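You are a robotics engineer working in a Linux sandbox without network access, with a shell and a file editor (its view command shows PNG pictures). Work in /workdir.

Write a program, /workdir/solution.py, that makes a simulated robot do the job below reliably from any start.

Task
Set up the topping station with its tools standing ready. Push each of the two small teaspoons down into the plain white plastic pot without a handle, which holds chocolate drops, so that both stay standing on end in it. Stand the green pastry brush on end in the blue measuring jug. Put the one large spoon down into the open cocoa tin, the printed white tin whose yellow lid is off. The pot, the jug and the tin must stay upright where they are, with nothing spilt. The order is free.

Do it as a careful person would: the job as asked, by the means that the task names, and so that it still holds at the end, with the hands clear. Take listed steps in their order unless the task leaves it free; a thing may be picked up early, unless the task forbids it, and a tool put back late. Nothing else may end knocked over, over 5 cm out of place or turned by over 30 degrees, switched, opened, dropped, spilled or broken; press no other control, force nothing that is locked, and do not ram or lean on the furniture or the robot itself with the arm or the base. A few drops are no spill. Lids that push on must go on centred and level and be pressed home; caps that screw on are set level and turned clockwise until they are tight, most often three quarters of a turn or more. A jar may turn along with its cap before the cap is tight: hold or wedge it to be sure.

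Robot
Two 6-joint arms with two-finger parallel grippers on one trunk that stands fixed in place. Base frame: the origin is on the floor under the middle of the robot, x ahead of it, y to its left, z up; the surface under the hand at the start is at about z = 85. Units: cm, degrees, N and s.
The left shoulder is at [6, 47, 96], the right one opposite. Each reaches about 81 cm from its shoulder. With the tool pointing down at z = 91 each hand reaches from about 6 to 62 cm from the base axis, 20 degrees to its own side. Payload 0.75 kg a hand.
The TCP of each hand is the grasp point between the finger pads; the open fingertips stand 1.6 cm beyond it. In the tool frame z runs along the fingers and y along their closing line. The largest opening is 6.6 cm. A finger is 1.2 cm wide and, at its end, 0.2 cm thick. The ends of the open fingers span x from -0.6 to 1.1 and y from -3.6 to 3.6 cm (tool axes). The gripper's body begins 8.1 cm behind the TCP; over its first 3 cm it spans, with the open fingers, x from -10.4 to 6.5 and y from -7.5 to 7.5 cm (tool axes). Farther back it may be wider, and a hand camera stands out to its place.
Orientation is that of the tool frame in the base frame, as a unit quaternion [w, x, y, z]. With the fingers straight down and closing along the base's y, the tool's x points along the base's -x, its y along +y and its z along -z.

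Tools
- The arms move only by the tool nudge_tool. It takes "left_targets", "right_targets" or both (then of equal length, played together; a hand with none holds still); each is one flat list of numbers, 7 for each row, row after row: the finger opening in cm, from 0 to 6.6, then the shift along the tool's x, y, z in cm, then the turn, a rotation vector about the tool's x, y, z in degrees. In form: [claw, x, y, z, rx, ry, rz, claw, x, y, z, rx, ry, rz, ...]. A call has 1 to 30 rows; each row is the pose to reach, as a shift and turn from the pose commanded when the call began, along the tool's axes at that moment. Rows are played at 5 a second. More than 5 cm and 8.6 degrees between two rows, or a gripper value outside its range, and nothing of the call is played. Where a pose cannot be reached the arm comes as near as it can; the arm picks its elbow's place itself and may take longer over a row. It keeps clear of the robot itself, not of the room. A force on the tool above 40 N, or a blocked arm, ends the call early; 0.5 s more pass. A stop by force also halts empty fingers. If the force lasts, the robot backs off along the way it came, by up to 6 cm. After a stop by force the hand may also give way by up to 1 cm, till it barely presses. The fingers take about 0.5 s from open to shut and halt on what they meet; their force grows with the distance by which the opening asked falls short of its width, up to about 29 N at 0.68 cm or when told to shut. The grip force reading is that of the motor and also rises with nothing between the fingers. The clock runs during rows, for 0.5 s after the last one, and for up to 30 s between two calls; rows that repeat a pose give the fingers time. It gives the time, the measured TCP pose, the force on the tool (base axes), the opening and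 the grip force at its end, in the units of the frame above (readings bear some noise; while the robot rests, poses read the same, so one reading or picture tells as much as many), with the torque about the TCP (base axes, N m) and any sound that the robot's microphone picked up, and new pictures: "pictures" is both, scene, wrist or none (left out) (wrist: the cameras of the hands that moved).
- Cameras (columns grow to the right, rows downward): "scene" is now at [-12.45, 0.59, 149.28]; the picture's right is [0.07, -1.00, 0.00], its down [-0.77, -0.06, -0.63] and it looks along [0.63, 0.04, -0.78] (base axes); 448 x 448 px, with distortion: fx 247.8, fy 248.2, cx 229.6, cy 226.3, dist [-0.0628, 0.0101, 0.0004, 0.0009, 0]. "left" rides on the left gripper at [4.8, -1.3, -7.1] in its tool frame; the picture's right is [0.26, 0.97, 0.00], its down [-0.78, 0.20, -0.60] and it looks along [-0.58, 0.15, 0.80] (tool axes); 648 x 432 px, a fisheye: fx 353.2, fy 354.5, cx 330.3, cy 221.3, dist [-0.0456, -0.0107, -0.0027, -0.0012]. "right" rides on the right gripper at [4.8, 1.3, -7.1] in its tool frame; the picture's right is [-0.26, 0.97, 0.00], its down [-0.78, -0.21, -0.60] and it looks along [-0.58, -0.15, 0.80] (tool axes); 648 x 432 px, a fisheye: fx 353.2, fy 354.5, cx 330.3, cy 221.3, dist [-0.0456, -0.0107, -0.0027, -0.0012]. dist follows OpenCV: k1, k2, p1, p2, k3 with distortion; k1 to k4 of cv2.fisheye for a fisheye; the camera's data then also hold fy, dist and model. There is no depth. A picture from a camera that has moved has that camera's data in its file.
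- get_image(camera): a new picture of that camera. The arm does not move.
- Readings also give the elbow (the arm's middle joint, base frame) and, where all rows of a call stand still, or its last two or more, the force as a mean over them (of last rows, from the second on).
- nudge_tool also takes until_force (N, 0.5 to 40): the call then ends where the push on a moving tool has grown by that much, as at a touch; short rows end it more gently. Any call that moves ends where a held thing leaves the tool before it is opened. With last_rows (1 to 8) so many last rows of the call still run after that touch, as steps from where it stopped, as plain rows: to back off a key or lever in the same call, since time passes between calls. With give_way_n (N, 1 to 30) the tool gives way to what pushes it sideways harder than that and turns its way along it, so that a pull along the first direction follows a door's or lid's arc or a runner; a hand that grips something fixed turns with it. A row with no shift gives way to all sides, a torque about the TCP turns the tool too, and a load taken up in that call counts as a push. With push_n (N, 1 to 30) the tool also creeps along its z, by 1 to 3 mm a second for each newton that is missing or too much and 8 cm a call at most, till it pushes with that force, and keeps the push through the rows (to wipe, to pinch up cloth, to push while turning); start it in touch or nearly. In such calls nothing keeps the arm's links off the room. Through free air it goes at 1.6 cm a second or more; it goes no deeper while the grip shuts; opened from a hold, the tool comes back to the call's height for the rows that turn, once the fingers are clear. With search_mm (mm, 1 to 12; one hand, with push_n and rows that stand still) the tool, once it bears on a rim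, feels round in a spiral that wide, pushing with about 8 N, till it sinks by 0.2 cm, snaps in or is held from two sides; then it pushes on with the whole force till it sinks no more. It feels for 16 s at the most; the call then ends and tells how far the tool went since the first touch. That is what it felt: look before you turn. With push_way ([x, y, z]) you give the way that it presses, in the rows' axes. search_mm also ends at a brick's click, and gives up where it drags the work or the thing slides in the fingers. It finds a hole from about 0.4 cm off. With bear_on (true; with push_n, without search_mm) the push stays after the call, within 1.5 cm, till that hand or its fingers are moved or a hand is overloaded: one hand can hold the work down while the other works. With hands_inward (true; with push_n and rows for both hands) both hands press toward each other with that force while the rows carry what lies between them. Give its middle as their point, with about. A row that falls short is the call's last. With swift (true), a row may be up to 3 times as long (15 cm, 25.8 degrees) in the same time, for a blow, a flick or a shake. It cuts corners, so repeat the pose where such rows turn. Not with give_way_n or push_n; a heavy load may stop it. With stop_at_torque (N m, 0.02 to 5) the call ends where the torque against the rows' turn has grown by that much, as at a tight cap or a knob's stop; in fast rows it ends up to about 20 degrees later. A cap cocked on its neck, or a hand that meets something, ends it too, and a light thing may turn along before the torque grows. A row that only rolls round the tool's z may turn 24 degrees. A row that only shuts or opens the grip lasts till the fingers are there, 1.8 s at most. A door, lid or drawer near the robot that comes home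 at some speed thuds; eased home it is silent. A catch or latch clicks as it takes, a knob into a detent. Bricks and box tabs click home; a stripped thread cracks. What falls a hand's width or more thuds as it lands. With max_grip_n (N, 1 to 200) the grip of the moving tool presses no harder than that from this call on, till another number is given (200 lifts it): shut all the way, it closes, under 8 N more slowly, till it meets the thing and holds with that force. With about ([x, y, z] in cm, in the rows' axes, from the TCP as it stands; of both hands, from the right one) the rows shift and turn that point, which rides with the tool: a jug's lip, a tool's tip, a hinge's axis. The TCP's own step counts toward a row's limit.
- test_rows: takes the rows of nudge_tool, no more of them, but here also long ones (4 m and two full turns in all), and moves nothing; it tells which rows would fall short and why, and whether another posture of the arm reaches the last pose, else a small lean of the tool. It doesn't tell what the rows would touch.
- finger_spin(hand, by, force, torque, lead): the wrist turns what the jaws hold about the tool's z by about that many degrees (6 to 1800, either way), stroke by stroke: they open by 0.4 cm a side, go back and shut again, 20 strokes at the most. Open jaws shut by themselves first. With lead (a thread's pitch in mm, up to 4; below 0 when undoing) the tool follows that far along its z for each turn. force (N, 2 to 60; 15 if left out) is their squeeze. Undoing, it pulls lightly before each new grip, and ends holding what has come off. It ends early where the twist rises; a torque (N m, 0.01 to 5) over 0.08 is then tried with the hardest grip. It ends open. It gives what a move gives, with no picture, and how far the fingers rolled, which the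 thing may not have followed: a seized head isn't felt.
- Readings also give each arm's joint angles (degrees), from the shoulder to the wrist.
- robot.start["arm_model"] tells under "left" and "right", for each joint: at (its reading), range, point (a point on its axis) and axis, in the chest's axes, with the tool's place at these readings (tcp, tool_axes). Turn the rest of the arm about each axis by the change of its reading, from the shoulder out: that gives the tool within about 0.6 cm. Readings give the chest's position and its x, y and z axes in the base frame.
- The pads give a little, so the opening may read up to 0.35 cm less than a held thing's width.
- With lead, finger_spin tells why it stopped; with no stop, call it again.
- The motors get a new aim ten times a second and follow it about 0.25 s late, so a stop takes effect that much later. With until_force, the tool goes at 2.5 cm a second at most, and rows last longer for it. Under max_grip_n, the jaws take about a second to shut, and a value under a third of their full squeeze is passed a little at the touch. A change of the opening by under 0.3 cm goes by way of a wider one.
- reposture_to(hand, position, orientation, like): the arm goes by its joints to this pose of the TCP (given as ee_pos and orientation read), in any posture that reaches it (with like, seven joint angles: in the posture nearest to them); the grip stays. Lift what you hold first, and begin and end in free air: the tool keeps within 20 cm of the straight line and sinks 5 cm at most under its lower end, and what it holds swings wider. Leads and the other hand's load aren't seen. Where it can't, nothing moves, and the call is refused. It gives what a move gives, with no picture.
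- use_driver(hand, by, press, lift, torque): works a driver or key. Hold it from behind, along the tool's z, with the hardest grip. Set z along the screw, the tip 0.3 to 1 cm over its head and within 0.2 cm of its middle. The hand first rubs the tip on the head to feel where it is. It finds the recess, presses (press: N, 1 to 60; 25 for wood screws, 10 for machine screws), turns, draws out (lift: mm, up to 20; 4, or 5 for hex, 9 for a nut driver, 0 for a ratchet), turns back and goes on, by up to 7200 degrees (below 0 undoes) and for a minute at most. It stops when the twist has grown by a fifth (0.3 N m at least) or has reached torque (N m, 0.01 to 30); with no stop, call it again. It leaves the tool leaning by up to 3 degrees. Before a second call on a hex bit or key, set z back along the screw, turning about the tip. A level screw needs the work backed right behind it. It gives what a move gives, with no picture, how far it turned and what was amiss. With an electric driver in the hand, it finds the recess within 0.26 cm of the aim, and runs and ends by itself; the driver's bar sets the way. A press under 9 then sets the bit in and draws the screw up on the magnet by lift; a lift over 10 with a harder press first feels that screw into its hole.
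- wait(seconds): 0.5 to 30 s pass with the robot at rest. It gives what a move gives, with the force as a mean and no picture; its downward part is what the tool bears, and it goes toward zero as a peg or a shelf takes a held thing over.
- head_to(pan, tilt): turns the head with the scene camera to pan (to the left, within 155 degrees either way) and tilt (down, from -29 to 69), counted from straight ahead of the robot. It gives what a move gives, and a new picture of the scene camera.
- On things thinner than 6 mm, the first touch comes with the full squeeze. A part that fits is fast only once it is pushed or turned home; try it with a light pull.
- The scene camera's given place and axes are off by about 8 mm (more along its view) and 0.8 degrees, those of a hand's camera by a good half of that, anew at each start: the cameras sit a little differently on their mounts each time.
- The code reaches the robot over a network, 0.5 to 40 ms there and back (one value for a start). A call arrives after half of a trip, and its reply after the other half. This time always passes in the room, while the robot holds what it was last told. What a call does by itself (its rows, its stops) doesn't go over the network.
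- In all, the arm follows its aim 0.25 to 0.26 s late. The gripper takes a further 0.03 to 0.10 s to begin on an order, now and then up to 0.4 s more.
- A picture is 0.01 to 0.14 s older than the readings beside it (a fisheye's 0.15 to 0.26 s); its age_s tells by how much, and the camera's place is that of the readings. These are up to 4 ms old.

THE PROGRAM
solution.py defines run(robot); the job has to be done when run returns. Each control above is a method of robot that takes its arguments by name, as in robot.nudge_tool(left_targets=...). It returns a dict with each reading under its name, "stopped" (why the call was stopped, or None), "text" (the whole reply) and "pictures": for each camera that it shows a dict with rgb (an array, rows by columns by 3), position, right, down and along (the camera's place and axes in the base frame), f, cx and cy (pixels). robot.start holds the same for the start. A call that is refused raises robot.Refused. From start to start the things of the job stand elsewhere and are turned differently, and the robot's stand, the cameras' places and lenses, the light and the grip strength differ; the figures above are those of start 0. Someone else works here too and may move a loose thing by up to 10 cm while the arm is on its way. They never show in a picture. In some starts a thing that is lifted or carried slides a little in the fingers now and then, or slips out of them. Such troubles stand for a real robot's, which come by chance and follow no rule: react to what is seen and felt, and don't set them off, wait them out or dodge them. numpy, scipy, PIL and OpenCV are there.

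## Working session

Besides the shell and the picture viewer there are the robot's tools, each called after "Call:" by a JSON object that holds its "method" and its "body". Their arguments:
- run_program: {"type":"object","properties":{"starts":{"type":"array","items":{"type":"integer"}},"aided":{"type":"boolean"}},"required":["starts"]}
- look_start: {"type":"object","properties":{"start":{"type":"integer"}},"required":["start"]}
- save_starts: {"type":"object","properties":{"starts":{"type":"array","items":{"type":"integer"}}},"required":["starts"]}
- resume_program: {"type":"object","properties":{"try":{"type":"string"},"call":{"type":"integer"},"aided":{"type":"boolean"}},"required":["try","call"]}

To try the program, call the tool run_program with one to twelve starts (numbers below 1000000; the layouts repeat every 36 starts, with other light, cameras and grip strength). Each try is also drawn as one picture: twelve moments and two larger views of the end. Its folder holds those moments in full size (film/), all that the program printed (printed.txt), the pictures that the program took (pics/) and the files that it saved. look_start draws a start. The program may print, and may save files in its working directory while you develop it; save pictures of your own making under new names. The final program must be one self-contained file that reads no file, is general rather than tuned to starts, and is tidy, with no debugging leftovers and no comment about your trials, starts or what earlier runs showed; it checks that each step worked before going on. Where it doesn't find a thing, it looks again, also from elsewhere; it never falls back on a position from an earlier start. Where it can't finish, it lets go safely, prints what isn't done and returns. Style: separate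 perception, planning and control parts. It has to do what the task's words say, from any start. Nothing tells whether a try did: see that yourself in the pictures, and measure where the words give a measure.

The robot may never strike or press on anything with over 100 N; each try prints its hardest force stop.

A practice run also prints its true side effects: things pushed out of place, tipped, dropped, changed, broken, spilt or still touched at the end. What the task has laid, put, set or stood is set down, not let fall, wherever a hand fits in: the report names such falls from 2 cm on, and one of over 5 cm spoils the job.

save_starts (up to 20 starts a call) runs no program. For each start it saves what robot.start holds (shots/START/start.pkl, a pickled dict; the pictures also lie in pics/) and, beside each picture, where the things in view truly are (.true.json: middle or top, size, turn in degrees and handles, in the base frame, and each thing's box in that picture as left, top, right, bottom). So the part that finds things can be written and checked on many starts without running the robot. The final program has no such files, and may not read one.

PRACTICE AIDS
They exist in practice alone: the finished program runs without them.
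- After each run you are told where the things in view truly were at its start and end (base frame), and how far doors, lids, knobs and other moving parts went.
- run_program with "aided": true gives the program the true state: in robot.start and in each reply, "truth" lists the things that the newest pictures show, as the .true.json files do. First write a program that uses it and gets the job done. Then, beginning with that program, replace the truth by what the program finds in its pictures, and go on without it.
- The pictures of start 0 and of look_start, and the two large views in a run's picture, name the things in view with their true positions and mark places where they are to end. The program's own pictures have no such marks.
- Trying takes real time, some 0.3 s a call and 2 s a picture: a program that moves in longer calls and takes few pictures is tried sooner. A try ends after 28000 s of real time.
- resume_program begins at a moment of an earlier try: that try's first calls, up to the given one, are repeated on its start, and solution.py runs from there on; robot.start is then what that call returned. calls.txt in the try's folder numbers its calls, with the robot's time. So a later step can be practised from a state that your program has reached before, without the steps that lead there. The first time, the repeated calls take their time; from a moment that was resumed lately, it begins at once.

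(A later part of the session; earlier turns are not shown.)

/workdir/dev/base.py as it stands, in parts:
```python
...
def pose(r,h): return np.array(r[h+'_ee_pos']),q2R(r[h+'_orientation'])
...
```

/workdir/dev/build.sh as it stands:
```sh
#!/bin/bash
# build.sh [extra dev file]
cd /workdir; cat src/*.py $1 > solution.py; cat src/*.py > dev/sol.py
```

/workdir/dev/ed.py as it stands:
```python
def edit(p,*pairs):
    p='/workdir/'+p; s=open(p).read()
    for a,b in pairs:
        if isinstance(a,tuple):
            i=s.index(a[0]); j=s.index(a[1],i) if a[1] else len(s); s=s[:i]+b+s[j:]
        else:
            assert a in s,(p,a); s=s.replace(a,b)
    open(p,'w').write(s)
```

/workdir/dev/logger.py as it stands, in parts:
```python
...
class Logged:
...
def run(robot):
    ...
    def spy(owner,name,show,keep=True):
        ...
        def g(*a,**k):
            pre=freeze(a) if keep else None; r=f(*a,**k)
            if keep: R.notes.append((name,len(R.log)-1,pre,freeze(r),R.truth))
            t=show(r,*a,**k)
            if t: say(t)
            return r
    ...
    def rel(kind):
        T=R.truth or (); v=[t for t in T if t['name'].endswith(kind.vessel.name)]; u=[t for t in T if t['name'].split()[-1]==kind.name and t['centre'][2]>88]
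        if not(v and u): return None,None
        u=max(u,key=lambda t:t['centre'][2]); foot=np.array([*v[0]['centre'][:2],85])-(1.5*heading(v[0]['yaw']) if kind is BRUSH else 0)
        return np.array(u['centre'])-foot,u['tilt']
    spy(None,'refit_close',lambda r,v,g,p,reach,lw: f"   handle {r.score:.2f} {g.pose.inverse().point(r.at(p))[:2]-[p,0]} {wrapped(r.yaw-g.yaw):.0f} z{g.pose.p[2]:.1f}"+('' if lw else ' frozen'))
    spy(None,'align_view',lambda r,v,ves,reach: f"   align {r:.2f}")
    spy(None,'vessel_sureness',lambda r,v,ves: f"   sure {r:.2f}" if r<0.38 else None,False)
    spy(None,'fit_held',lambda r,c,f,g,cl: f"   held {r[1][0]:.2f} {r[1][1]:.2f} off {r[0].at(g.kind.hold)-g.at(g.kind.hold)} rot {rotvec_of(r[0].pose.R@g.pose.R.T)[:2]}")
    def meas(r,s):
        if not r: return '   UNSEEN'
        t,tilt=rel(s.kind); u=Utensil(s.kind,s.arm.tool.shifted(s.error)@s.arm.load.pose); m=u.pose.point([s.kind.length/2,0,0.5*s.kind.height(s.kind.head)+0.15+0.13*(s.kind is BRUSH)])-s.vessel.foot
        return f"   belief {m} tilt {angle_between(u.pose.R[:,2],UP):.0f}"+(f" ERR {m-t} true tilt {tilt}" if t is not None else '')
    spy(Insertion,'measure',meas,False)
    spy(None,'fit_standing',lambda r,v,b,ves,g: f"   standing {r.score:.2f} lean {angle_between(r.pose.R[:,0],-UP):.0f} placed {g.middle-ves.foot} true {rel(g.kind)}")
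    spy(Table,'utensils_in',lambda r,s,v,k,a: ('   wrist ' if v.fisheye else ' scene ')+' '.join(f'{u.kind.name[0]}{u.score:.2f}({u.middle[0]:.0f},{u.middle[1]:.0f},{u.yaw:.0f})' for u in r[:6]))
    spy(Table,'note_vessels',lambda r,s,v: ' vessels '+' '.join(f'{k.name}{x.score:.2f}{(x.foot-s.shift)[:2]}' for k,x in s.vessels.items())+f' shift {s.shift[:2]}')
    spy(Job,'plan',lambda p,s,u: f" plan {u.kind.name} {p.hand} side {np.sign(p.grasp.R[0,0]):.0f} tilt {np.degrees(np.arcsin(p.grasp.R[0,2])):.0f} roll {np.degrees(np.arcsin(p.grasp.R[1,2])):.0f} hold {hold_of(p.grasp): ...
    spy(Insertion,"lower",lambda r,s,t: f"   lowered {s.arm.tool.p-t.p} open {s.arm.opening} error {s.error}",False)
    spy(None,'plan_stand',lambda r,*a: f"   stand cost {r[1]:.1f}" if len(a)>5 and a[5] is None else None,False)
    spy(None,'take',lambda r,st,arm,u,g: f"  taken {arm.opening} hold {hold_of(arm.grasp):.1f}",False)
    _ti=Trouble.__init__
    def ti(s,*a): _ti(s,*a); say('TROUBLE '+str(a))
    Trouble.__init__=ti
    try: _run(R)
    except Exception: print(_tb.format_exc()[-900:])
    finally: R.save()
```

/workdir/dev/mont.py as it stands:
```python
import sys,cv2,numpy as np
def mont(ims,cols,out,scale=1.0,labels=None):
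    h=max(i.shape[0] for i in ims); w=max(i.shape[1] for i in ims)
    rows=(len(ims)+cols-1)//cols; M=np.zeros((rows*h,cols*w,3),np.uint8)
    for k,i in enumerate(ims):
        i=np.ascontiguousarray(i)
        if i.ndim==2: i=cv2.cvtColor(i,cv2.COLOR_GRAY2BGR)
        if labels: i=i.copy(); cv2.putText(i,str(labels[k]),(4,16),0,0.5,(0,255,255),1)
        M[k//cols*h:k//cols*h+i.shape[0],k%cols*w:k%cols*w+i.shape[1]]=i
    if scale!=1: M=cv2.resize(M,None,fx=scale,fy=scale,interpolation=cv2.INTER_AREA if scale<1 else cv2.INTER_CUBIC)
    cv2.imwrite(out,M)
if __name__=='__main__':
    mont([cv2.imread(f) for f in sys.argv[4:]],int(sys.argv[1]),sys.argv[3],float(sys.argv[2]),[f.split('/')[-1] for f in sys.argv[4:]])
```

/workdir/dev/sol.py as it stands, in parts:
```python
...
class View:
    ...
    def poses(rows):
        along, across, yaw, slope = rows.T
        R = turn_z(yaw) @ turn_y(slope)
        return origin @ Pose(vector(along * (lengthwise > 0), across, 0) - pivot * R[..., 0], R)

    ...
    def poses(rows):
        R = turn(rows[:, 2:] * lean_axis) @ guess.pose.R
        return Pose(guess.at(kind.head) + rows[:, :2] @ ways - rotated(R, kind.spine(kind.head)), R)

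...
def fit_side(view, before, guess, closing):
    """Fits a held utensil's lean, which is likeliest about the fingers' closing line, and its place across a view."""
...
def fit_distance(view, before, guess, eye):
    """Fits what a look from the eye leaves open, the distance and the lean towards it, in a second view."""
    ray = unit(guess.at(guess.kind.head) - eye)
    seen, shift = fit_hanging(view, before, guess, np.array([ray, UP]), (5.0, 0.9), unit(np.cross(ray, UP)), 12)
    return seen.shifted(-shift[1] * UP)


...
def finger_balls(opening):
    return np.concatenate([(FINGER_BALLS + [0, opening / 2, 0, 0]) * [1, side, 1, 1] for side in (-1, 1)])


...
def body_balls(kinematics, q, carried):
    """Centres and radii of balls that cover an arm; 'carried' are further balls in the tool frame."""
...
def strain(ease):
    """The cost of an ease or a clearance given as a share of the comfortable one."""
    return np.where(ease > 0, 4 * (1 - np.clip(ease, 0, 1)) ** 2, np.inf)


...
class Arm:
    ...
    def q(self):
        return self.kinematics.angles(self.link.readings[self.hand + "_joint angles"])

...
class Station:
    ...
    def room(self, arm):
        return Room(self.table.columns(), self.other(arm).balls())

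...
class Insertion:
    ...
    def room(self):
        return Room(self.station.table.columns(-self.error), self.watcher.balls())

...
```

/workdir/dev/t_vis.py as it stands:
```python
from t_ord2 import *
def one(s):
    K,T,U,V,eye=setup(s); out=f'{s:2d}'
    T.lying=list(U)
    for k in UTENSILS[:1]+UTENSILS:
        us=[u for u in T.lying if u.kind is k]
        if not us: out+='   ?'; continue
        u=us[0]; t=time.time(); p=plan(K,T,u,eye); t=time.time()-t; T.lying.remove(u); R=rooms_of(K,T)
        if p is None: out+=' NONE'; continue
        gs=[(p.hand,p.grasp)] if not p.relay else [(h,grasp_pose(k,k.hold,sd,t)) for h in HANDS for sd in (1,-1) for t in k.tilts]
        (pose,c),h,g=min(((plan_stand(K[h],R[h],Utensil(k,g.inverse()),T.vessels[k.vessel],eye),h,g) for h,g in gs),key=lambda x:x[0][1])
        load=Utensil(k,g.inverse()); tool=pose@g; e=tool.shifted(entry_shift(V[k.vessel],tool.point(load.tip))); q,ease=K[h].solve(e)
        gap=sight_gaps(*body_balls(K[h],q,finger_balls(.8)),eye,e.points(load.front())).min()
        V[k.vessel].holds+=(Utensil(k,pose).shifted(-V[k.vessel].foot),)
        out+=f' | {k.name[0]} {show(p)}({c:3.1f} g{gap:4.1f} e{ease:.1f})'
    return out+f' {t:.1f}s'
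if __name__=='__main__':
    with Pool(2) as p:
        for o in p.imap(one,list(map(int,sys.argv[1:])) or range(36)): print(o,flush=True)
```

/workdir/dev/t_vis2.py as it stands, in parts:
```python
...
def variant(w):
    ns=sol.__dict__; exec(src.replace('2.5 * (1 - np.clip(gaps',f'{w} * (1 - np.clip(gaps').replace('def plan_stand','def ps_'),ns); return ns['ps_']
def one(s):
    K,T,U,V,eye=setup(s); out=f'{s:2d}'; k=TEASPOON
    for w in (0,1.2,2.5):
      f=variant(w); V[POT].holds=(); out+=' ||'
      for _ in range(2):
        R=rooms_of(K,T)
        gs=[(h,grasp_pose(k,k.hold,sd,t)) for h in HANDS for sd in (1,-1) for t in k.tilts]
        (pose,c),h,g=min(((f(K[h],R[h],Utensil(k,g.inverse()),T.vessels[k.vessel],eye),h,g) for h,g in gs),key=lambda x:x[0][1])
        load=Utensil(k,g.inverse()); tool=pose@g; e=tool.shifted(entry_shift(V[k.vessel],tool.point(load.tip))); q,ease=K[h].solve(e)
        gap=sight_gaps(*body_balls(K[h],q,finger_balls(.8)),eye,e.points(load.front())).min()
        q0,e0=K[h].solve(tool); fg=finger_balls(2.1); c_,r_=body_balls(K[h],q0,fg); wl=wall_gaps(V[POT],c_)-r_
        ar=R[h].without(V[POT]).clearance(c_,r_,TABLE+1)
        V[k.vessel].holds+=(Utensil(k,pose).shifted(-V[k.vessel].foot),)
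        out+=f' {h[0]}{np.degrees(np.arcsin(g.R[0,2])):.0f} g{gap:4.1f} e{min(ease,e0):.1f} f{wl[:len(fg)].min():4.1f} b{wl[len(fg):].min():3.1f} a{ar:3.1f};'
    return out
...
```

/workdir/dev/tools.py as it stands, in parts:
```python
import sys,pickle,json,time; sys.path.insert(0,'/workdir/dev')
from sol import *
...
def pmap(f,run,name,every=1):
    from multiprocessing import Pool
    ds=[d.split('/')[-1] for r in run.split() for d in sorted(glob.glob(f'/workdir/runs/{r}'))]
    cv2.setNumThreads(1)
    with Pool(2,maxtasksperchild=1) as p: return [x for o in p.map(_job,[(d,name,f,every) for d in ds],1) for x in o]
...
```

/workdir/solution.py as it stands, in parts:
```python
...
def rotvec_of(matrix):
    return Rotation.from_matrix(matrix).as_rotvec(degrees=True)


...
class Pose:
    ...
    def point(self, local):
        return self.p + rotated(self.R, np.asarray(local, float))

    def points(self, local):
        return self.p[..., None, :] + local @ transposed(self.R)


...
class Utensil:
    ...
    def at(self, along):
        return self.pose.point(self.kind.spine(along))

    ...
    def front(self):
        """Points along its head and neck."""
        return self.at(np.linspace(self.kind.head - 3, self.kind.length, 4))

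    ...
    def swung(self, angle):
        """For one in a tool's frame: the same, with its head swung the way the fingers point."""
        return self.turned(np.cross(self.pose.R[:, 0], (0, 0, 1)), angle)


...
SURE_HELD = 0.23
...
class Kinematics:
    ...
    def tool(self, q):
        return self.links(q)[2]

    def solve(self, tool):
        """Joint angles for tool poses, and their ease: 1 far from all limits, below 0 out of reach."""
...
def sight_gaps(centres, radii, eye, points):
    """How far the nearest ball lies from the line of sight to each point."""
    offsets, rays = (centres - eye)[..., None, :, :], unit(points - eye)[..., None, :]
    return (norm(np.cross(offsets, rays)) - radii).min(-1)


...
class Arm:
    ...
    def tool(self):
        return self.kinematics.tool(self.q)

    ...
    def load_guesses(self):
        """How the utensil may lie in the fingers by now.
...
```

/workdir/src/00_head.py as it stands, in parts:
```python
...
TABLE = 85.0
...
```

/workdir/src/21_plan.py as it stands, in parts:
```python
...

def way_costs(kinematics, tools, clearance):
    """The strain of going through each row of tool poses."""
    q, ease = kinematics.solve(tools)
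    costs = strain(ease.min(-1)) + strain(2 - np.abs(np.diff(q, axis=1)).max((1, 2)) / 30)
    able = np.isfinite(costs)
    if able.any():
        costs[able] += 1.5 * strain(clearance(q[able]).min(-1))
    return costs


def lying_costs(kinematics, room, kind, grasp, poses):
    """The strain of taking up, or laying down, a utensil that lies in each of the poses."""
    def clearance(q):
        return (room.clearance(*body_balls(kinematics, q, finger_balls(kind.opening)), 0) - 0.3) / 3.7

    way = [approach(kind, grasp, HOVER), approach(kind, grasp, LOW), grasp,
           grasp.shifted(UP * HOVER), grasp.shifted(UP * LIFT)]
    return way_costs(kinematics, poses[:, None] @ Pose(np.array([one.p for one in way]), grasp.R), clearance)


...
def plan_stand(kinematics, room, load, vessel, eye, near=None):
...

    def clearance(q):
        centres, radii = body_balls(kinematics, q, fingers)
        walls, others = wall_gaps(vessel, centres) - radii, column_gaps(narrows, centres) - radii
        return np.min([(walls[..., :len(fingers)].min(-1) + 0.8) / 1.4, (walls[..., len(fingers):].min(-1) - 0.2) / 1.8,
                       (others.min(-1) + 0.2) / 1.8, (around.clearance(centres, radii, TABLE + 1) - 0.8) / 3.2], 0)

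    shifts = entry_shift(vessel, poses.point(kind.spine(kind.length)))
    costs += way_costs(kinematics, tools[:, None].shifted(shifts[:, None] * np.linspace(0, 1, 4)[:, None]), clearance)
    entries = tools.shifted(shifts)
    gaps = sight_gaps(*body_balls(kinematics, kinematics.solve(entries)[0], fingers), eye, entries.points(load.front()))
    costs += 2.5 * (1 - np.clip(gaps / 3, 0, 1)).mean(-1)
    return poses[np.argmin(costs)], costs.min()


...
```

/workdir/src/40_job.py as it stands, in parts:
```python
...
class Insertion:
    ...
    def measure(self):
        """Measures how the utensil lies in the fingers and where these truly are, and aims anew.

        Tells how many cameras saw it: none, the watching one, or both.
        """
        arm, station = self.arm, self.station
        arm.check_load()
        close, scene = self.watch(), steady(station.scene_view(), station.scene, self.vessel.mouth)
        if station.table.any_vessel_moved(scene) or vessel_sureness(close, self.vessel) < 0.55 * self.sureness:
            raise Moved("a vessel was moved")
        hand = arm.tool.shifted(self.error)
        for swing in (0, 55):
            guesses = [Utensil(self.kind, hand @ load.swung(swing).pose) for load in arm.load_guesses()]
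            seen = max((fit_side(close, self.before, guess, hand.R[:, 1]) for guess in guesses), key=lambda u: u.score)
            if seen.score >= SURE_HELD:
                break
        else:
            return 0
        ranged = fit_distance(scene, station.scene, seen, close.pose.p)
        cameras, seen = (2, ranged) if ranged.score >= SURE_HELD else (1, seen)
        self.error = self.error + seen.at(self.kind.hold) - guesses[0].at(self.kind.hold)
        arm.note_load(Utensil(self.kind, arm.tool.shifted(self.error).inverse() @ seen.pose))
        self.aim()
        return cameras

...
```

```bash
cd /workdir; cat > dev/x.py <<'EOF'
import sys; sys.path.insert(0,'/workdir/dev')
from ed import edit
edit('src/21_plan.py',
('''def way_costs(kinematics, tools, clearance):
    """The strain of going through each row of tool poses."""''','''def way_costs(kinematics, tools, clearances):
    """The strain of going through each row of tool poses. The clearances are shares of the comfortable ones."""'''),
("1.5 * strain(clearance(q[able]).min(-1))","1.5 * sum(strain(share.min(-1)) for share in clearances(q[able]))"),
("""    def clearance(q):
        return (room.clearance(*body_balls(kinematics, q, finger_balls(kind.opening)), 0) - 0.3) / 3.7
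""","""    def clearances(q):
        return [(room.clearance(*body_balls(kinematics, q, finger_balls(kind.opening)), 0) - 0.3) / 3.7]
"""),
("grasp.R), clearance)","grasp.R), clearances)"),
("""    def clearance(q):
        centres""","""    def clearances(q):
        centres"""),
("""        return np.min([(walls[..., :len(fingers)].min(-1) + 0.8) / 1.4, (walls[..., len(fingers):].min(-1) - 0.2) / 1.8,
                       (others.min(-1) + 0.2) / 1.8, (around.clearance(centres, radii, TABLE + 1) - 0.8) / 3.2], 0)
""","""        return [(walls[..., :len(fingers)].min(-1) + 0.8) / 1.4, (walls[..., len(fingers):].min(-1) - 0.2) / 1.8,
                (others.min(-1) + 0.2) / 1.8, (around.clearance(centres, radii, TABLE + 1) - 0.8) / 3.2]
"""),
("[:, None]), clearance)","[:, None]), clearances)"),
("2.5 * (1 - np.clip(gaps","1.5 * (1 - np.clip(gaps"))
EOF
python3 dev/x.py; dev/build.sh; awk 'length>120{print FILENAME": "FNR}' src/*.py; cd dev; sed -i "s/'2.5 \* (1 - np.clip(gaps'/'1.5 * (1 - np.clip(gaps'/; s/(0,1.2,2.5)/(1.5,2.5)/" t_vis2.py; OMP_NUM_THREADS=1 timeout 570 python3 t_vis2.py 0 2 3 5 6 8 9 10 12 15 17 20 25 28 29 34;  OMP_NUM_THREADS=1 timeout 400 python3 t_vis.py
```

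```text
 0 || r28 g 1.4 e0.3 f-0.2 b3.4 a3.6; r36 g-0.7 e0.8 f-0.1 b8.1 a3.6; || r28 g 1.9 e0.2 f-0.2 b1.9 a4.0; r36 g-0.7 e0.8 f-0.1 b8.1 a3.6;
 2 || l20 g 2.7 e0.6 f-0.3 b1.7 a5.1; l36 g 3.5 e0.6 f-0.1 b7.5 a3.2; || l36 g 3.4 e0.9 f-0.3 b6.9 a3.5; r20 g 3.0 e0.8 f-0.3 b6.7 a4.0;
 3 || r28 g 2.4 e0.6 f-0.4 b5.4 a3.1; r28 g-0.1 e0.8 f-0.4 b6.0 a2.9; || r28 g 2.4 e0.6 f-0.4 b5.4 a3.1; r28 g-0.1 e0.8 f-0.4 b6.0 a2.9;
 5 || l28 g 3.0 e0.8 f-0.4 b5.4 a4.0; l28 g 1.3 e0.4 f-0.4 b3.8 a5.0; || l28 g 3.0 e0.8 f-0.4 b5.4 a4.0; l28 g 1.3 e0.4 f-0.4 b3.8 a5.0;
 6 || r20 g-0.9 e0.7 f-0.4 b5.0 a3.9; r28 g-1.0 e0.5 f-0.3 b6.6 a5.7; || r20 g-0.9 e0.7 f-0.4 b5.0 a3.9; r28 g-1.0 e0.5 f-0.3 b6.6 a5.7;
 8 || l28 g 3.1 e1.0 f-0.4 b5.4 a3.4; l28 g 2.8 e0.2 f-0.2 b1.9 a3.7; || l28 g 3.1 e1.0 f-0.4 b5.4 a3.4; l28 g 2.8 e0.2 f-0.2 b1.9 a3.7;
 9 || l20 g 2.8 e0.7 f-0.3 b1.7 a3.5; l36 g-0.3 e0.9 f-0.1 b7.5 a6.9; || l20 g 2.8 e0.7 f-0.3 b1.7 a3.5; l36 g 0.9 e0.7 f-0.4 b6.4 a5.2;
10 || r28 g-0.4 e0.7 f-0.4 b5.4 a3.4; r28 g-1.4 e0.7 f-0.3 b6.6 a5.7; || r28 g 2.9 e0.4 f-0.4 b3.8 a3.4; r28 g-0.4 e0.7 f-0.4 b5.4 a3.4;
12 || r28 g 2.5 e0.5 f-0.2 b1.9 a7.7; r36 g 3.5 e1.0 f-0.1 b7.5 a5.5; || r28 g 2.5 e0.5 f-0.2 b1.9 a7.7; r36 g 3.5 e1.0 f-0.1 b7.5 a5.5;
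15 || r28 g 3.0 e1.0 f-0.4 b5.4 a5.4; r20 g 2.8 e0.5 f-0.3 b1.7 a2.9; || r28 g 3.0 e1.0 f-0.4 b5.4 a5.4; r20 g 2.8 e0.5 f-0.3 b1.7 a2.9;
17 || r28 g 3.1 e1.0 f-0.4 b5.4 a4.6; r36 g 4.1 e0.7 f-0.3 b7.6 a3.7; || r28 g 3.1 e1.0 f-0.4 b5.4 a4.6; r36 g 4.1 e0.7 f-0.3 b7.6 a3.7;
20 || r28 g 3.1 e1.0 f-0.4 b5.4 a3.9; r28 g 2.8 e0.3 f-0.2 b1.9 a4.4; || r28 g 3.1 e1.0 f-0.4 b5.4 a3.9; r28 g 2.8 e0.3 f-0.2 b1.9 a4.4;
25 || l28 g 4.3 e0.6 f-0.4 b5.4 a3.4; l28 g 1.8 e0.2 f-0.2 b1.9 a3.6; || l28 g 4.3 e0.6 f-0.4 b5.4 a3.4; l28 g 1.8 e0.2 f-0.2 b1.9 a3.6;
28 || l28 g-0.7 e0.7 f-0.3 b6.6 a4.0; l36 g 1.6 e0.2 f-0.4 b5.6 a3.4; || l28 g-0.7 e0.7 f-0.3 b6.6 a4.0; l36 g 3.9 e0.2 f-0.3 b6.9 a2.6;
29 || r36 g 2.6 e0.5 f-0.3 b5.1 a4.2; r36 g 1.3 e0.6 f-0.4 b5.6 a4.4; || r36 g 2.6 e0.5 f-0.3 b5.1 a4.2; r36 g 1.3 e0.6 f-0.4 b5.6 a4.4;
34 || l28 g 3.1 e1.0 f-0.3 b6.6 a4.8; l36 g 3.2 e0.4 f-0.4 b5.6 a2.9; || l28 g 3.1 e1.0 f-0.3 b6.6 a4.8; l36 g 3.2 e0.4 f-0.4 b5.6 a2.9;
 0 | t r  4.5  (4.3 g 1.4 e0.3) | t r  3.9  (3.5 g-0.7 e0.8) | b r  0.1  (0.0 g 9.0 e1.0) | s l  0.1  (0.0 g 4.8 e1.0) 1.3s
 1 | t l  6.8R (2.2 g 1.4 e0.6) | t r  3.1  (2.8 g 3.0 e0.9) | b r  0.1  (0.0 g 7.6 e1.0) | s l  0.1  (0.0 g 4.7 e1.0) 1.0s
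 2 | t l  9.7R (3.6 g 2.7 e0.6) | t r  8.1R (3.1 g 3.5 e1.0) | b r  0.4  (0.2 g 6.8 e0.9) | s l  0.2  (0.0 g 5.2 e1.0) 1.3s
 3 | t r  9.0R (4.6 g 2.4 e0.8) | t r 10.9R (6.3 g-0.1 e0.8) | b r  2.5  (0.8 g 6.1 e1.0) | s l  0.3  (0.0 g 4.5 e1.0) 1.5s
 4 | t l  9.3R (2.8 g 1.5 e0.5) | t l  3.6  (3.3 g-0.0 e1.0) | b r  3.7  (0.8 g 7.2 e1.0) | s l  0.1  (0.0 g 5.0 e1.0) 0.9s
 5 | t l  6.5  (3.4 g 3.0 e0.9) | t l  5.7  (5.4 g 1.3 e0.5) | b r  1.5  (0.8 g 5.7 e1.0) | s l  0.1  (0.0 g 3.5 e1.0) 0.6s
 6 | t r  9.5R (5.0 g-0.9 e0.7) | t l  6.9  (6.7 g-1.5 e0.3) | b r  0.1  (0.0 g 7.4 e1.0) | s l  0.1  (0.0 g 4.7 e1.0) 1.3s
 7 | t r  1.4  (1.1 g 3.4 e1.0) | t r  4.5  (3.1 g 3.3 e1.0) | b r  0.9  (0.8 g 6.1 e1.0) | s l  1.9  (1.3 g 3.9 e1.0) 0.7s
 8 | t l  5.0  (4.5 g 1.2 e0.2) | t l  3.8  (3.4 g 3.1 e1.0) | b r  1.0  (0.9 g 6.3 e0.8) | s l  0.1  (0.0 g 5.4 e1.0) 1.1s
 9 | t r  4.7  (4.5 g 2.4 e0.6) | t l  4.7  (4.4 g 1.8 e0.5) | b r  0.9  (0.8 g 6.6 e1.0) | s l  0.1  (0.0 g 4.9 e1.0) 0.8s
10 | t r  9.4R (4.7 g-0.4 e0.8) | t r  5.2  (4.9 g-1.4 e0.7) | b r  1.0  (0.8 g 7.3 e1.0) | s l  1.8  (1.3 g 4.7 e1.0) 0.7s
11 | t l  1.5  (1.2 g 3.4 e1.0) | t l  2.8  (2.5 g 0.7 e1.0) | b l  5.2R (0.8 g 6.2 e1.0) | s l  0.4  (0.0 g 5.4 e1.0) 1.1s
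12 | t r  7.6R (2.8 g 2.5 e0.5) | t l  5.6  (5.3 g-0.7 e0.7) | b r  0.9  (0.8 g 5.6 e1.0) | s l  4.2R (0.0 g 4.5 e1.0) 2.0s
13 | t r  5.7R (1.0 g 3.8 e1.0) | t r  1.1  (0.8 g 2.5 e1.0) | b r  0.9  (0.8 g 4.0 e1.0) | s r  3.2  (2.9 g-0.1 e0.6) 0.8s
14 | t l  2.7  (2.1 g 3.1 e0.8) | t l  4.1  (2.8 g 1.4 e0.7) | b r  0.8  (0.7 g 7.5 e1.0) | s l  4.2R (0.0 g 5.3 e1.0) 1.8s
15 | t r  8.8R (3.3 g 3.0 e1.0) | t r  7.1  (4.7 g 2.6 e0.3) | b r  1.0  (0.8 g 6.9 e1.0) | s l  0.1  (0.0 g 4.5 e1.0) 0.8s
16 | t r  3.8  (3.6 g 3.2 e0.9) | t r  9.9R (4.9 g 0.1 e0.9) | b r  0.9  (0.8 g 5.1 e1.0) | s l  0.1  (0.0 g 5.0 e1.0) 1.1s
17 | t r  4.2  (3.9 g 2.9 e1.0) | t r  4.0  (3.8 g 3.3 e1.0) | b r  0.1  (0.0 g 8.9 e1.0) | s l  0.1  (0.0 g 4.4 e1.0) 0.8s
18 | t l  4.6  (2.4 g 3.2 e0.6) | t l  3.0  (2.7 g 1.6 e0.3) | b r  0.1  (0.0 g 8.8 e1.0) | s l  0.3  (0.0 g 5.3 e1.0) 1.0s
19 | t r  1.4  (1.1 g 2.8 e1.0) | t r  5.3R (0.8 g 2.2 e1.0) | b r  0.1  (0.0 g 9.3 e1.0) | s r  1.2  (0.9 g 4.3 e0.7) 0.9s
20 | t r  4.8  (3.4 g 1.7 e0.4) | t r  3.8  (3.4 g 0.2 e1.0) | b r  0.1  (0.0 g 8.9 e1.0) | s l  0.2  (0.0 g 4.6 e1.0) 1.4s
21 | t r  2.1  (1.7 g 3.5 e0.9) | t r  5.6R (1.3 g 1.8 e1.0) | b r  0.2  (0.0 g 8.8 e1.0) | s l  0.1  (0.0 g 5.0 e1.0) 1.2s
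22 | t r  6.0R (1.0 g 3.1 e1.0) | t r  6.3R (1.6 g 3.5 e1.0) | b r  4.5R (0.0 g 8.6 e1.0) | s l  0.2  (0.0 g 4.4 e1.0) 0.9s
23 | t r  7.4R (2.2 g 2.3 e0.6) | t l  6.9R (2.6 g 3.3 e0.9) | b r  0.6  (0.3 g 4.1 e1.0) | s l  0.1  (0.0 g 4.8 e1.0) 0.8s
24 | t r  1.5  (1.2 g 2.7 e0.8) | t r  5.3R (0.9 g 3.3 e0.8) | b r  0.8  (0.6 g 7.1 e0.6) | s l  0.2  (0.0 g 4.7 e1.0) 1.0s
25 | t l  6.1  (4.3 g 4.2 e0.6) | t l  5.2  (5.0 g 1.8 e0.2) | b r  0.9  (0.8 g 6.5 e1.0) | s l  0.1  (0.0 g 4.9 e1.0) 1.1s
26 | t r  2.7  (2.4 g 2.6 e0.7) | t r  3.5  (3.2 g 0.2 e0.6) | b r  0.3  (0.2 g 6.8 e1.0) | s l  2.4  (2.2 g 3.3 e1.0) 0.5s
27 | t l  2.4  (2.1 g 3.3 e0.7) | t l  2.3  (2.0 g 1.6 e0.5) | b r  0.1  (0.0 g 7.8 e1.0) | s l  0.2  (0.0 g 5.1 e1.0) 0.8s
28 | t r  9.5R (5.2 g-0.7 e0.7) | t l 11.4R (6.5 g 1.6 e0.2) | b r  0.9  (0.8 g 6.3 e1.0) | s l  4.2R (0.0 g 4.9 e1.0) 2.4s
29 | t r  3.8  (3.5 g 2.6 e0.5) | t r  5.1  (4.2 g 0.0 e1.0) | b r  0.8  (0.8 g 5.6 e1.0) | s l  2.4  (2.2 g 3.6 e0.9) 0.5s
30 | t r  3.9  (3.6 g 3.2 e0.8) | t l  9.9R (5.0 g 3.7 e0.8) | b r  1.2  (0.8 g 4.9 e1.0) | s l  0.2  (0.0 g 4.4 e1.0) 0.8s
31 | t r  9.1R (1.6 g 3.5 e0.9) | t r  4.2  (3.4 g 1.2 e0.9) | b r  0.1  (0.0 g 7.8 e1.0) | s l  0.1  (0.0 g 4.8 e1.0) 1.2s
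32 | t r  2.8  (2.4 g 3.1 e0.7) | t r  2.6  (2.3 g 1.7 e0.4) | b r  0.3  (0.1 g 8.2 e0.8) | s l  0.1  (0.0 g 4.8 e1.0) 1.2s
33 | t r  7.0R (2.6 g 3.4 e0.5) | t r  3.0  (2.7 g 2.3 e0.3) | b r  0.1  (0.0 g 7.7 e1.0) | s l  0.2  (0.1 g 4.6 e0.9) 1.1s
34 | t l  3.9  (3.6 g 3.1 e1.0) | t l 12.2  (9.9 g-3.1 e0.2) | b r  0.9  (0.8 g 5.7 e1.0) | s l  0.2  (0.0 g 3.3 e1.0) 0.8s
35 | t r  3.0  (2.7 g 2.8 e0.6) | t l  4.7  (4.4 g-0.2 e0.6) | b r  0.7  (0.6 g 7.0 e0.6) | s l  0.1  (0.0 g 5.0 e1.0) 1.4s
```

```bash
cd /workdir; cat > dev/x.py <<'EOF'
import sys; sys.path.insert(0,'/workdir/dev')
from ed import edit
edit('src/21_plan.py',("[..., :len(fingers)].min(-1) + 0.8) / 1.4","[..., :len(fingers)].min(-1) + 1.0) / 1.4"))
edit('dev/logger.py',
(("    spy(None,'fit_held'","    def meas("),'''    spy(None,'fit_side',lambda r,v,b,g,cl: f"   side {r.score:.2f} off {r.at(g.kind.hold)-g.at(g.kind.hold)} rot {rotvec_of(r.pose.R@g.pose.R.T)[:2]}")
    spy(None,'fit_distance',lambda r,v,b,g,e: f"   dist {r.score:.2f} off {r.at(g.kind.hold)-g.at(g.kind.hold)} rot {rotvec_of(r.pose.R@g.pose.R.T)[:2]}")
    spy(None,'plan_showing',lambda r,k,room,load,e,views,tried: f"   show d{r.point(load.tip)-e.point(load.tip)} r{rotvec_of(r.R@e.R.T)} gap {sight_gaps(*body_balls(k,k.solve(r)[0],finger_balls(.8)),views[0].pose.p,r.points(load.front())).min():.1f}",False)
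'''),
('''lambda r,s,t: f"   lowered {s.arm.tool.p-t.p}''','''lambda r,s: f"   lowered {s.arm.tool.p-s.bottom.p}'''),
('return f"   belief {m}','return f"   belief{r} {m}'))
EOF
python3 dev/x.py; dev/build.sh dev/logger.py; python3 -c "
import ast;ast.parse(open('/workdir/solution.py').read())"; grep -n "earlier\|fit_held" src/*.py
```

```text
src/13_held.py:21:    """Makes up for what a camera has swayed since an earlier view from the same spot."""
src/13_held.py:35:    """How surely each pixel differs from an earlier view, 0 to 1."""
```

```bash
cd /workdir/dev; cat > t_side.py <<'EOF'
from tools import *
def f(tag,a,r,T):
    (c,cb),(fv,fb),g,cl=a; kind=g.kind
    if fv.fisheye or r[1][0]<0.23: return None
    s=fit_side(c,cb,g,cl); d=fit_distance(fv,fb,s,c.pose.p)
    return f"{tag} {kind.name} old {r[1][0]:.2f} {r[1][1]:.2f} new {s.score:.2f} {d.score:.2f} diff {d.tip-r[0].tip} side-only {s.tip-d.tip}"
if __name__=='__main__':
    print('\n'.join(pmap(f,'020*','fit_held')))
EOF
OMP_NUM_THREADS=1 timeout 570 python3 t_side.py
```

```text
020_start17:31 brush old 0.86 0.80 new 0.86 0.80 diff [ 0.01 -0.01  0.02] side-only [ 0.   -1.77 -0.18]
020_start17:34 brush old 0.87 0.73 new 0.87 0.75 diff [-0.   -0.13 -0.04] side-only [-0.    0.11  0.02]
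020_start17:91 spoon old 0.70 0.52 new 0.70 0.52 diff [0.01 0.01 0.03] side-only [ 0.2   0.39 -0.02]
020_start17:94 spoon old 0.70 0.48 new 0.70 0.48 diff [-0.   -0.01 -0.03] side-only [-0.06 -0.1   0.  ]
020_start17:150 teaspoon old 0.54 0.11 new 0.54 0.11 diff [-0.  0.  0.] side-only [ 0.14 -0.54 -0.3 ]
020_start17:217 teaspoon old 0.42 0.49 new 0.42 0.48 diff [-0.  0. -0.] side-only [ 0.2  -0.71 -0.4 ]
020_start19:31 brush old 0.78 0.58 new 0.78 0.57 diff [-0.01 -0.   -0.04] side-only [ 0.   -0.17 -0.1 ]
020_start19:34 brush old 0.81 0.68 new 0.81 0.68 diff [ 0.   -0.03  0.  ] side-only [ 0.  -0.1 -0. ]
020_start19:100 spoon old 0.36 0.62 new 0.36 0.62 diff [-0.01  0.01  0.06] side-only [ 0.19 -0.38 -0.05]
020_start19:105 spoon old 0.50 0.50 new 0.50 0.50 diff [-0.   -0.02  0.01] side-only [ 0.3  -0.56 -0.02]
020_start19:240 teaspoon old 0.59 0.00 new 0.59 0.00 diff [-0.04 -1.48 -0.29] side-only [ 0.  0. -0.]
020_start19:310 teaspoon old 0.65 0.00 new 0.65 0.00 diff [ 0.03 -2.37 -0.7 ] side-only [-0.02  1.14  0.35]
020_start19:318 teaspoon old 0.51 0.00 new 0.51 0.00 diff [-0.09  0.15 -0.01] side-only [0. 0. 0.]
020_start19:421 teaspoon old 0.46 0.07 new 0.46 0.07 diff [-0.01  0.01  0.08] side-only [-0.04  0.83  0.26]
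020_start20:28 brush old 0.76 0.58 new 0.76 0.57 diff [-0.00453509  0.02651983 -0.03731074] side-only [ 0.01087658 -0.29773803 -0.06083307]
020_start20:88 spoon old 0.54 0.49 new 0.54 0.50 diff [0.01776554 0.00706149 0.10745061] side-only [-0.1915648  -0.80016766  0.34255664]
020_start20:91 spoon old 0.52 0.47 new 0.52 0.47 diff [0.00667794 0.00191325 0.03436564] side-only [ 0.09079591  0.37099024 -0.07662847]
020_start20:145 teaspoon old 0.43 0.43 new 0.43 0.43 diff [ 0.01238029 -0.04228649 -0.00777927] side-only [ 0.03319708 -0.12239454 -0.0534637 ]
020_start20:210 teaspoon old 0.50 0.31 new 0.50 0.31 diff [ 0.00528257 -0.02012887  0.00290595] side-only [ 0.32610509 -1.08268647 -0.10791253]
020_start20:213 teaspoon old 0.60 0.35 new 0.60 0.34 diff [-0.00610417  0.01949001  0.00787047] side-only [-0.01496125  0.05056458  0.00422979]
020_start25:40 brush old 0.55 0.72 new 0.55 0.70 diff [ 0.02031226 -0.08180193  0.19507871] side-only [ 0.26486908 -1.96967266 -0.64407841]
020_start25:44 brush old 0.56 0.59 new 0.56 0.60 diff [ 0.01284637 -0.02706601 -0.09903794] side-only [-0.05916902  0.33985193  0.10816597]
020_start25:128 spoon old 0.56 0.57 new 0.56 0.57 diff [ 0.54062802  0.37031798 -0.47242982] side-only [ 0.34555184  0.38979446 -0.04892224]
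020_start25:128 spoon old 0.55 0.42 new 0.55 0.49 diff [-1.26383153 -1.6713686  -0.30278276] side-only [ 2.03409994  2.30385344 -0.10264934]
020_start25:131 spoon old 0.62 0.56 new 0.62 0.56 diff [0.05588563 0.02644847 0.18103866] side-only [ 0.12384799  0.28043978 -0.01138334]
020_start25:131 spoon old 0.52 0.40 new 0.52 0.38 diff [-0.10065181 -0.32516482  0.32249961] side-only [ 4.21205369e-01  9.48038973e-01 -6.60310593e-05]
020_start25:134 spoon old 0.66 0.59 new 0.66 0.59 diff [0.00698093 0.00248444 0.04232061] side-only [-0.22833724 -0.4208088   0.02497098]
020_start25:134 spoon old 0.62 0.57 new 0.62 0.57 diff [-0.01101601 -0.07386043  0.16550607] side-only [ 0.78646276  1.4489255  -0.01741294]
020_start25:194 teaspoon old 0.61 0.17 new 0.61 0.18 diff [ 0.01318241 -0.54841662  0.14297813] side-only [ 0.00079955  0.40476718 -0.03678087]
020_start26:30 brush old 0.53 0.71 new 0.53 0.73 diff [-0.04874229  0.16577818  0.01693343] side-only [ 0.46822765 -1.42099395 -0.28375648]
020_start26:34 brush old 0.56 0.77 new 0.56 0.77 diff [-0.00644931  0.00824873  0.0265541 ] side-only [-0.02712894  0.09088121  0.01966332]
020_start26:93 spoon old 0.61 0.42 new 0.61 0.42 diff [ 0.0395757   0.04612435 -0.0350165 ] side-only [ 0.4371196   0.6907639  -0.07180241]
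020_start26:96 spoon old 0.63 0.34 new 0.63 0.34 diff [0.01043019 0.01196033 0.00905533] side-only [-0.01710283 -0.02756134  0.00035235]
020_start26:152 teaspoon old 0.45 0.48 new 0.45 0.49 diff [-0.00406724  0.0064573   0.00118322] side-only [ 0.40209553 -0.58649414 -0.31679471]
020_start26:203 teaspoon old 0.55 0.44 new 0.55 0.44 diff [ 0.03893018 -0.05965203 -0.03972429] side-only [ 0.325075   -0.46302763 -0.20302059]
020_start26:207 teaspoon old 0.56 0.41 new 0.56 0.41 diff [-0.00208214  0.00334463  0.00237083] side-only [-0.28514902  0.39760756  0.14689579]
020_start29:53 brush old 0.60 0.63 new 0.60 0.63 diff [ 0.02031931 -0.02970331 -0.05133752] side-only [-0.08821153  0.364915    0.09498927]
020_start29:57 brush old 0.62 0.75 new 0.62 0.75 diff [-0.00456767  0.03176054  0.01664448] side-only [-0.1106167   0.50370294  0.12664582]
020_start29:122 spoon old 0.54 0.17 new 0.54 0.17 diff [ 0.04772551  0.04021294 -0.03490309] side-only [-0.43536983 -0.59989657  0.36156519]
020_start29:265 teaspoon old 0.48 0.05 new 0.48 0.06 diff [-0.02613846  0.04143881  0.01685303] side-only [ 0.50710211 -0.83123357 -0.06725166]
020_start29:326 teaspoon old 0.58 -0.00 new 0.58 0.01 diff [-0.41381695  0.83513837  0.0828462 ] side-only [ 0.68095589 -1.37105593 -0.14577184]
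```

```bash
cd /workdir; cat > dev/x.py <<'EOF'
import sys; sys.path.insert(0,'/workdir/dev')
from ed import edit
edit('src/40_job.py',(("        for swing in (0, 55):","        cameras, seen ="),'''        for swing in (0, 55):
            guesses = [Utensil(self.kind, hand @ load.swung(swing).pose) for load in arm.load_guesses()]
            sides = [fit_side(close, self.before, guess, hand.R[:, 1]) for guess in guesses]
            fits = [(side, fit_distance(scene, station.scene, side, close.pose.p))
                    for side in sides if side.score >= SURE_HELD]
            if fits:
                break
        else:
            return 0
        seen, ranged = max(fits, key=lambda fit: fit[0].score + fit[1].score)
'''))
EOF
python3 dev/x.py; dev/build.sh dev/logger.py; sed -n '/def measure/,/def show/p' src/40_job.py; python3 -c "
import ast;ast.parse(open('/workdir/solution.py').read())"
```

```text
    def measure(self):
        """Measures how the utensil lies in the fingers and where these truly are, and aims anew.

        Tells how many cameras saw it: none, the watching one, or both.
        """
        arm, station = self.arm, self.station
        arm.check_load()
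        close, scene = self.watch(), steady(station.scene_view(), station.scene, self.vessel.mouth)
        if station.table.any_vessel_moved(scene) or vessel_sureness(close, self.vessel) < 0.55 * self.sureness:
            raise Moved("a vessel was moved")
        hand = arm.tool.shifted(self.error)
        for swing in (0, 55):
            guesses = [Utensil(self.kind, hand @ load.swung(swing).pose) for load in arm.load_guesses()]
            sides = [fit_side(close, self.before, guess, hand.R[:, 1]) for guess in guesses]
            fits = [(side, fit_distance(scene, station.scene, side, close.pose.p))
                    for side in sides if side.score >= SURE_HELD]
            if fits:
                break
        else:
            return 0
        seen, ranged = max(fits, key=lambda fit: fit[0].score + fit[1].score)
        cameras, seen = (2, ranged) if ranged.score >= SURE_HELD else (1, seen)
        self.error = self.error + seen.at(self.kind.hold) - guesses[0].at(self.kind.hold)
        arm.note_load(Utensil(self.kind, arm.tool.shifted(self.error).inverse() @ seen.pose))
        self.aim()
        return cameras

    def show(self):
```

Call:
{"method": "run_program", "body": {"starts": [29,19,25,28,114,106], "aided": true}}

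```text
start 29: the program ran to its end; ended at 427 s after 278 calls; force stops 0; side effects: none; picture: runs/021_start29/film.png
truly, at the start (base frame, cm): teaspoon middle [46.2, -15.1, 85.7], turned 93.0 degrees; chocolate drop pot middle [64.4, -9.1, 90.5], turned -124.0 degrees; teaspoon middle [34.5, -13.8, 85.7], turned 40.0 degrees; pastry brush middle [35.0, -33.5, 85.5], turned -68.0 degrees; measuring jug middle [65.4, -27.5, 92.2], turned 82.0 degrees; spoon middle [48.0, 22.1, 85.9], turned -148.0 degrees; cocoa tin middle [68.1, 7.1, 91.3], turned -130.0 degrees
truly, at the end (base frame, cm): chocolate drop pot middle [64.4, -8.9, 90.5], turned -125.0 degrees; pastry brush middle [68.0, -26.0, 95.6], turned -139.0 degrees; measuring jug middle [65.4, -27.5, 92.2], turned 82.0 degrees; spoon middle [67.7, 8.4, 95.0], turned -52.0 degrees; cocoa tin middle [68.1, 7.1, 91.3], turned -130.0 degrees
brush: the right arm was stopped: stopped in row 4 (right hand): the held thing left the tool; the commanded pose is now the measured one
The topping station is set up.

start 19: the program ran to its end; ended at 613 s after 372 calls; force stops 0; side effects: none; picture: runs/021_start19/film.png
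truly, at the start (base frame, cm): teaspoon middle [49.1, -18.9, 85.7], turned 5.0 degrees; chocolate drop pot middle [57.1, -29.7, 90.5], turned 3.0 degrees; teaspoon middle [28.6, -5.7, 85.7], turned -112.0 degrees; pastry brush middle [30.0, -26.1, 85.5], turned -59.0 degrees; measuring jug middle [47.1, -50.6, 92.2], turned 111.0 degrees; spoon middle [38.5, 5.3, 85.9], turned 104.0 degrees; cocoa tin middle [57.9, -0.5, 91.3], turned 93.0 degrees
truly, at the end (base frame, cm): teaspoon middle [60.7, -27.8, 92.2], turned -158.0 degrees; chocolate drop pot middle [57.6, -29.9, 90.5], turned 4.0 degrees; pastry brush middle [50.7, -48.5, 95.7], turned -129.0 degrees; measuring jug middle [47.3, -50.3, 92.2], turned 113.0 degrees; spoon middle [55.8, -0.8, 94.8], turned 25.0 degrees; cocoa tin middle [57.9, -0.5, 91.3], turned 93.0 degrees
teaspoon: the teaspoon is no longer under the hand
spoon: the right arm was stopped: stopped in row 8 (right hand): the held thing left the tool; the commanded pose is now the measured one
spoon: the right arm was stopped: stopped in row 8 (right hand): the held thing left the tool; the commanded pose is now the measured one
Not confirmed: a teaspoon was let go in the pot, but not seen standing.

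start 25: the program ran to its end; ended at 575 s after 310 calls; force stops 1, the hardest at 41 N; side effects: none; picture: runs/021_start25/film.png
truly, at the start (base frame, cm): teaspoon middle [43.7, 9.7, 85.7], turned 46.0 degrees; chocolate drop pot middle [69.4, 15.4, 90.5], turned 126.0 degrees; teaspoon middle [29.1, 14.9, 85.7], turned 16.0 degrees; pastry brush middle [39.6, -16.8, 85.5], turned -87.0 degrees; measuring jug middle [59.0, -4.8, 92.2], turned 3.0 degrees; spoon middle [38.2, 38.6, 85.9], turned -120.0 degrees; cocoa tin middle [49.7, 21.7, 91.3], turned -94.0 degrees; shallow steel basin middle [39.4, -66.7, 87.7], turned -90.0 degrees; tapered steel bowl middle [57.1, -48.0, 88.0], turned -90.0 degrees
truly, at the end (base frame, cm): 
teaspoon: it is not where it seemed to be
spoon: the spoon is no longer under the hand
teaspoon: no hand gets at it
teaspoon: no hand gets at it
teaspoon: the right arm was stopped: stopped in row 5 (right hand): the force on the tool passed its limit at 41 N (the readings are from after the stop); the commanded pose is now the measured one
teaspoon: no hand gets at it
teaspoon: no hand gets at it
teaspoon: it is not where it seemed to be
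teaspoon: no hand gets at it
teaspoon: it is not where it seemed to be
Not done: a teaspoon is not in the pot.

start 28: the program ran to its end; ended at 655 s after 375 calls; force stops 0; side effects: none; picture: runs/021_start28/film.png
truly, at the start (base frame, cm): teaspoon middle [27.5, 0.8, 85.7], turned 97.0 degrees; chocolate drop pot middle [68.4, 8.0, 90.5], turned -37.0 degrees; teaspoon middle [42.0, 6.0, 85.7], turned 88.0 degrees; pastry brush middle [31.9, -16.9, 85.5], turned 135.0 degrees; measuring jug middle [61.8, -15.6, 92.2], turned -2.0 degrees; spoon middle [32.5, 24.3, 85.9], turned -157.0 degrees; cocoa tin middle [49.3, 23.8, 91.3], turned -104.0 degrees; tapered steel bowl middle [57.1, -58.0, 88.0], turned -90.0 degrees; shallow steel basin middle [39.4, -76.7, 87.7], turned -90.0 degrees
truly, at the end (base frame, cm): chocolate drop pot middle [68.1, 7.7, 90.5], turned -38.0 degrees; pastry brush middle [57.8, -18.9, 95.7], turned 65.0 degrees; measuring jug middle [61.8, -15.6, 92.2], turned -2.0 degrees; spoon middle [50.4, 22.9, 94.6], turned 116.0 degrees; cocoa tin middle [49.3, 23.8, 91.3], turned -104.0 degrees
teaspoon: the teaspoon is no longer under the hand
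The topping station is set up.

start 114: the program ran to its end; ended at 541 s after 322 calls; force stops 0; side effects: none; picture: runs/021_start114/film.png
truly, at the start (base frame, cm): teaspoon middle [39.8, -9.1, 85.7], turned 174.0 degrees; chocolate drop pot middle [65.6, -3.8, 90.5], turned -82.0 degrees; teaspoon middle [38.4, 10.4, 85.7], turned 6.0 degrees; pastry brush middle [27.5, -26.4, 85.5], turned -97.0 degrees; measuring jug middle [49.5, -28.4, 92.2], turned -35.0 degrees; spoon middle [36.8, 26.1, 85.9], turned -90.0 degrees; cocoa tin middle [46.4, 21.0, 91.3], turned -177.0 degrees; tapered steel bowl middle [57.1, -68.0, 88.0], turned -90.0 degrees
truly, at the end (base frame, cm): chocolate drop pot middle [65.7, -3.8, 90.5], turned -82.0 degrees; pastry brush middle [49.0, -23.3, 95.7], turned -100.0 degrees; measuring jug middle [49.5, -28.4, 92.2], turned -36.0 degrees; spoon middle [46.5, 20.2, 94.8], turned 76.0 degrees; cocoa tin middle [46.4, 21.0, 91.3], turned -177.0 degrees
Not confirmed: a teaspoon was let go in the pot, but not seen standing.

start 106: the program ran to its end; ended at 1302 s after 645 calls; force stops 0; side effects: none; picture: runs/021_start106/film.png
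truly, at the start (base frame, cm): teaspoon middle [50.5, 8.8, 85.7], turned -69.0 degrees; chocolate drop pot middle [66.4, 7.9, 90.5], turned -43.0 degrees; teaspoon middle [25.8, 7.9, 85.7], turned 97.0 degrees; pastry brush middle [30.4, -11.4, 85.5], turned -154.0 degrees; measuring jug middle [66.3, -11.9, 92.2], turned -86.0 degrees; spoon middle [47.8, 34.2, 85.9], turned -125.0 degrees; cocoa tin middle [69.6, 27.4, 91.3], turned -136.0 degrees; tapered steel bowl middle [57.1, -63.0, 88.0], turned -90.0 degrees
truly, at the end (base frame, cm): chocolate drop pot middle [66.4, 8.0, 90.5], turned -43.0 degrees; teaspoon middle [29.8, 30.8, 85.7], turned -78.0 degrees; pastry brush middle [61.7, 15.4, 85.5], turned -126.0 degrees; measuring jug middle [66.3, -11.9, 92.2], turned -86.0 degrees; spoon middle [70.3, 27.3, 94.9], turned 165.0 degrees; cocoa tin middle [69.6, 27.4, 91.3], turned -136.0 degrees
teaspoon: the left arm was stopped: stopped in row 8 (left hand): the held thing left the tool; the commanded pose is now the measured one
teaspoon: the vessels do not stand still
brush: the right arm was stopped: stopped in row 12 (right hand): the held thing left the tool; the commanded pose is now the measured one
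brush: no hand gets at it
teaspoon: the vessels do not stand still
teaspoon: the vessels do not stand still
brush: no hand gets at it
brush: it or its vessel is not found
teaspoon: the vessels do not stand still
teaspoon: the vessels do not stand still
teaspoon: the left arm was stopped: stopped in row 8 (left hand): the held thing left the tool; the commanded pose is now the measured one
Not done: a teaspoon is not in the pot.
Not done: a brush is not in the jug.
Not confirmed: a spoon was let go in the tin, but not seen standing.
```

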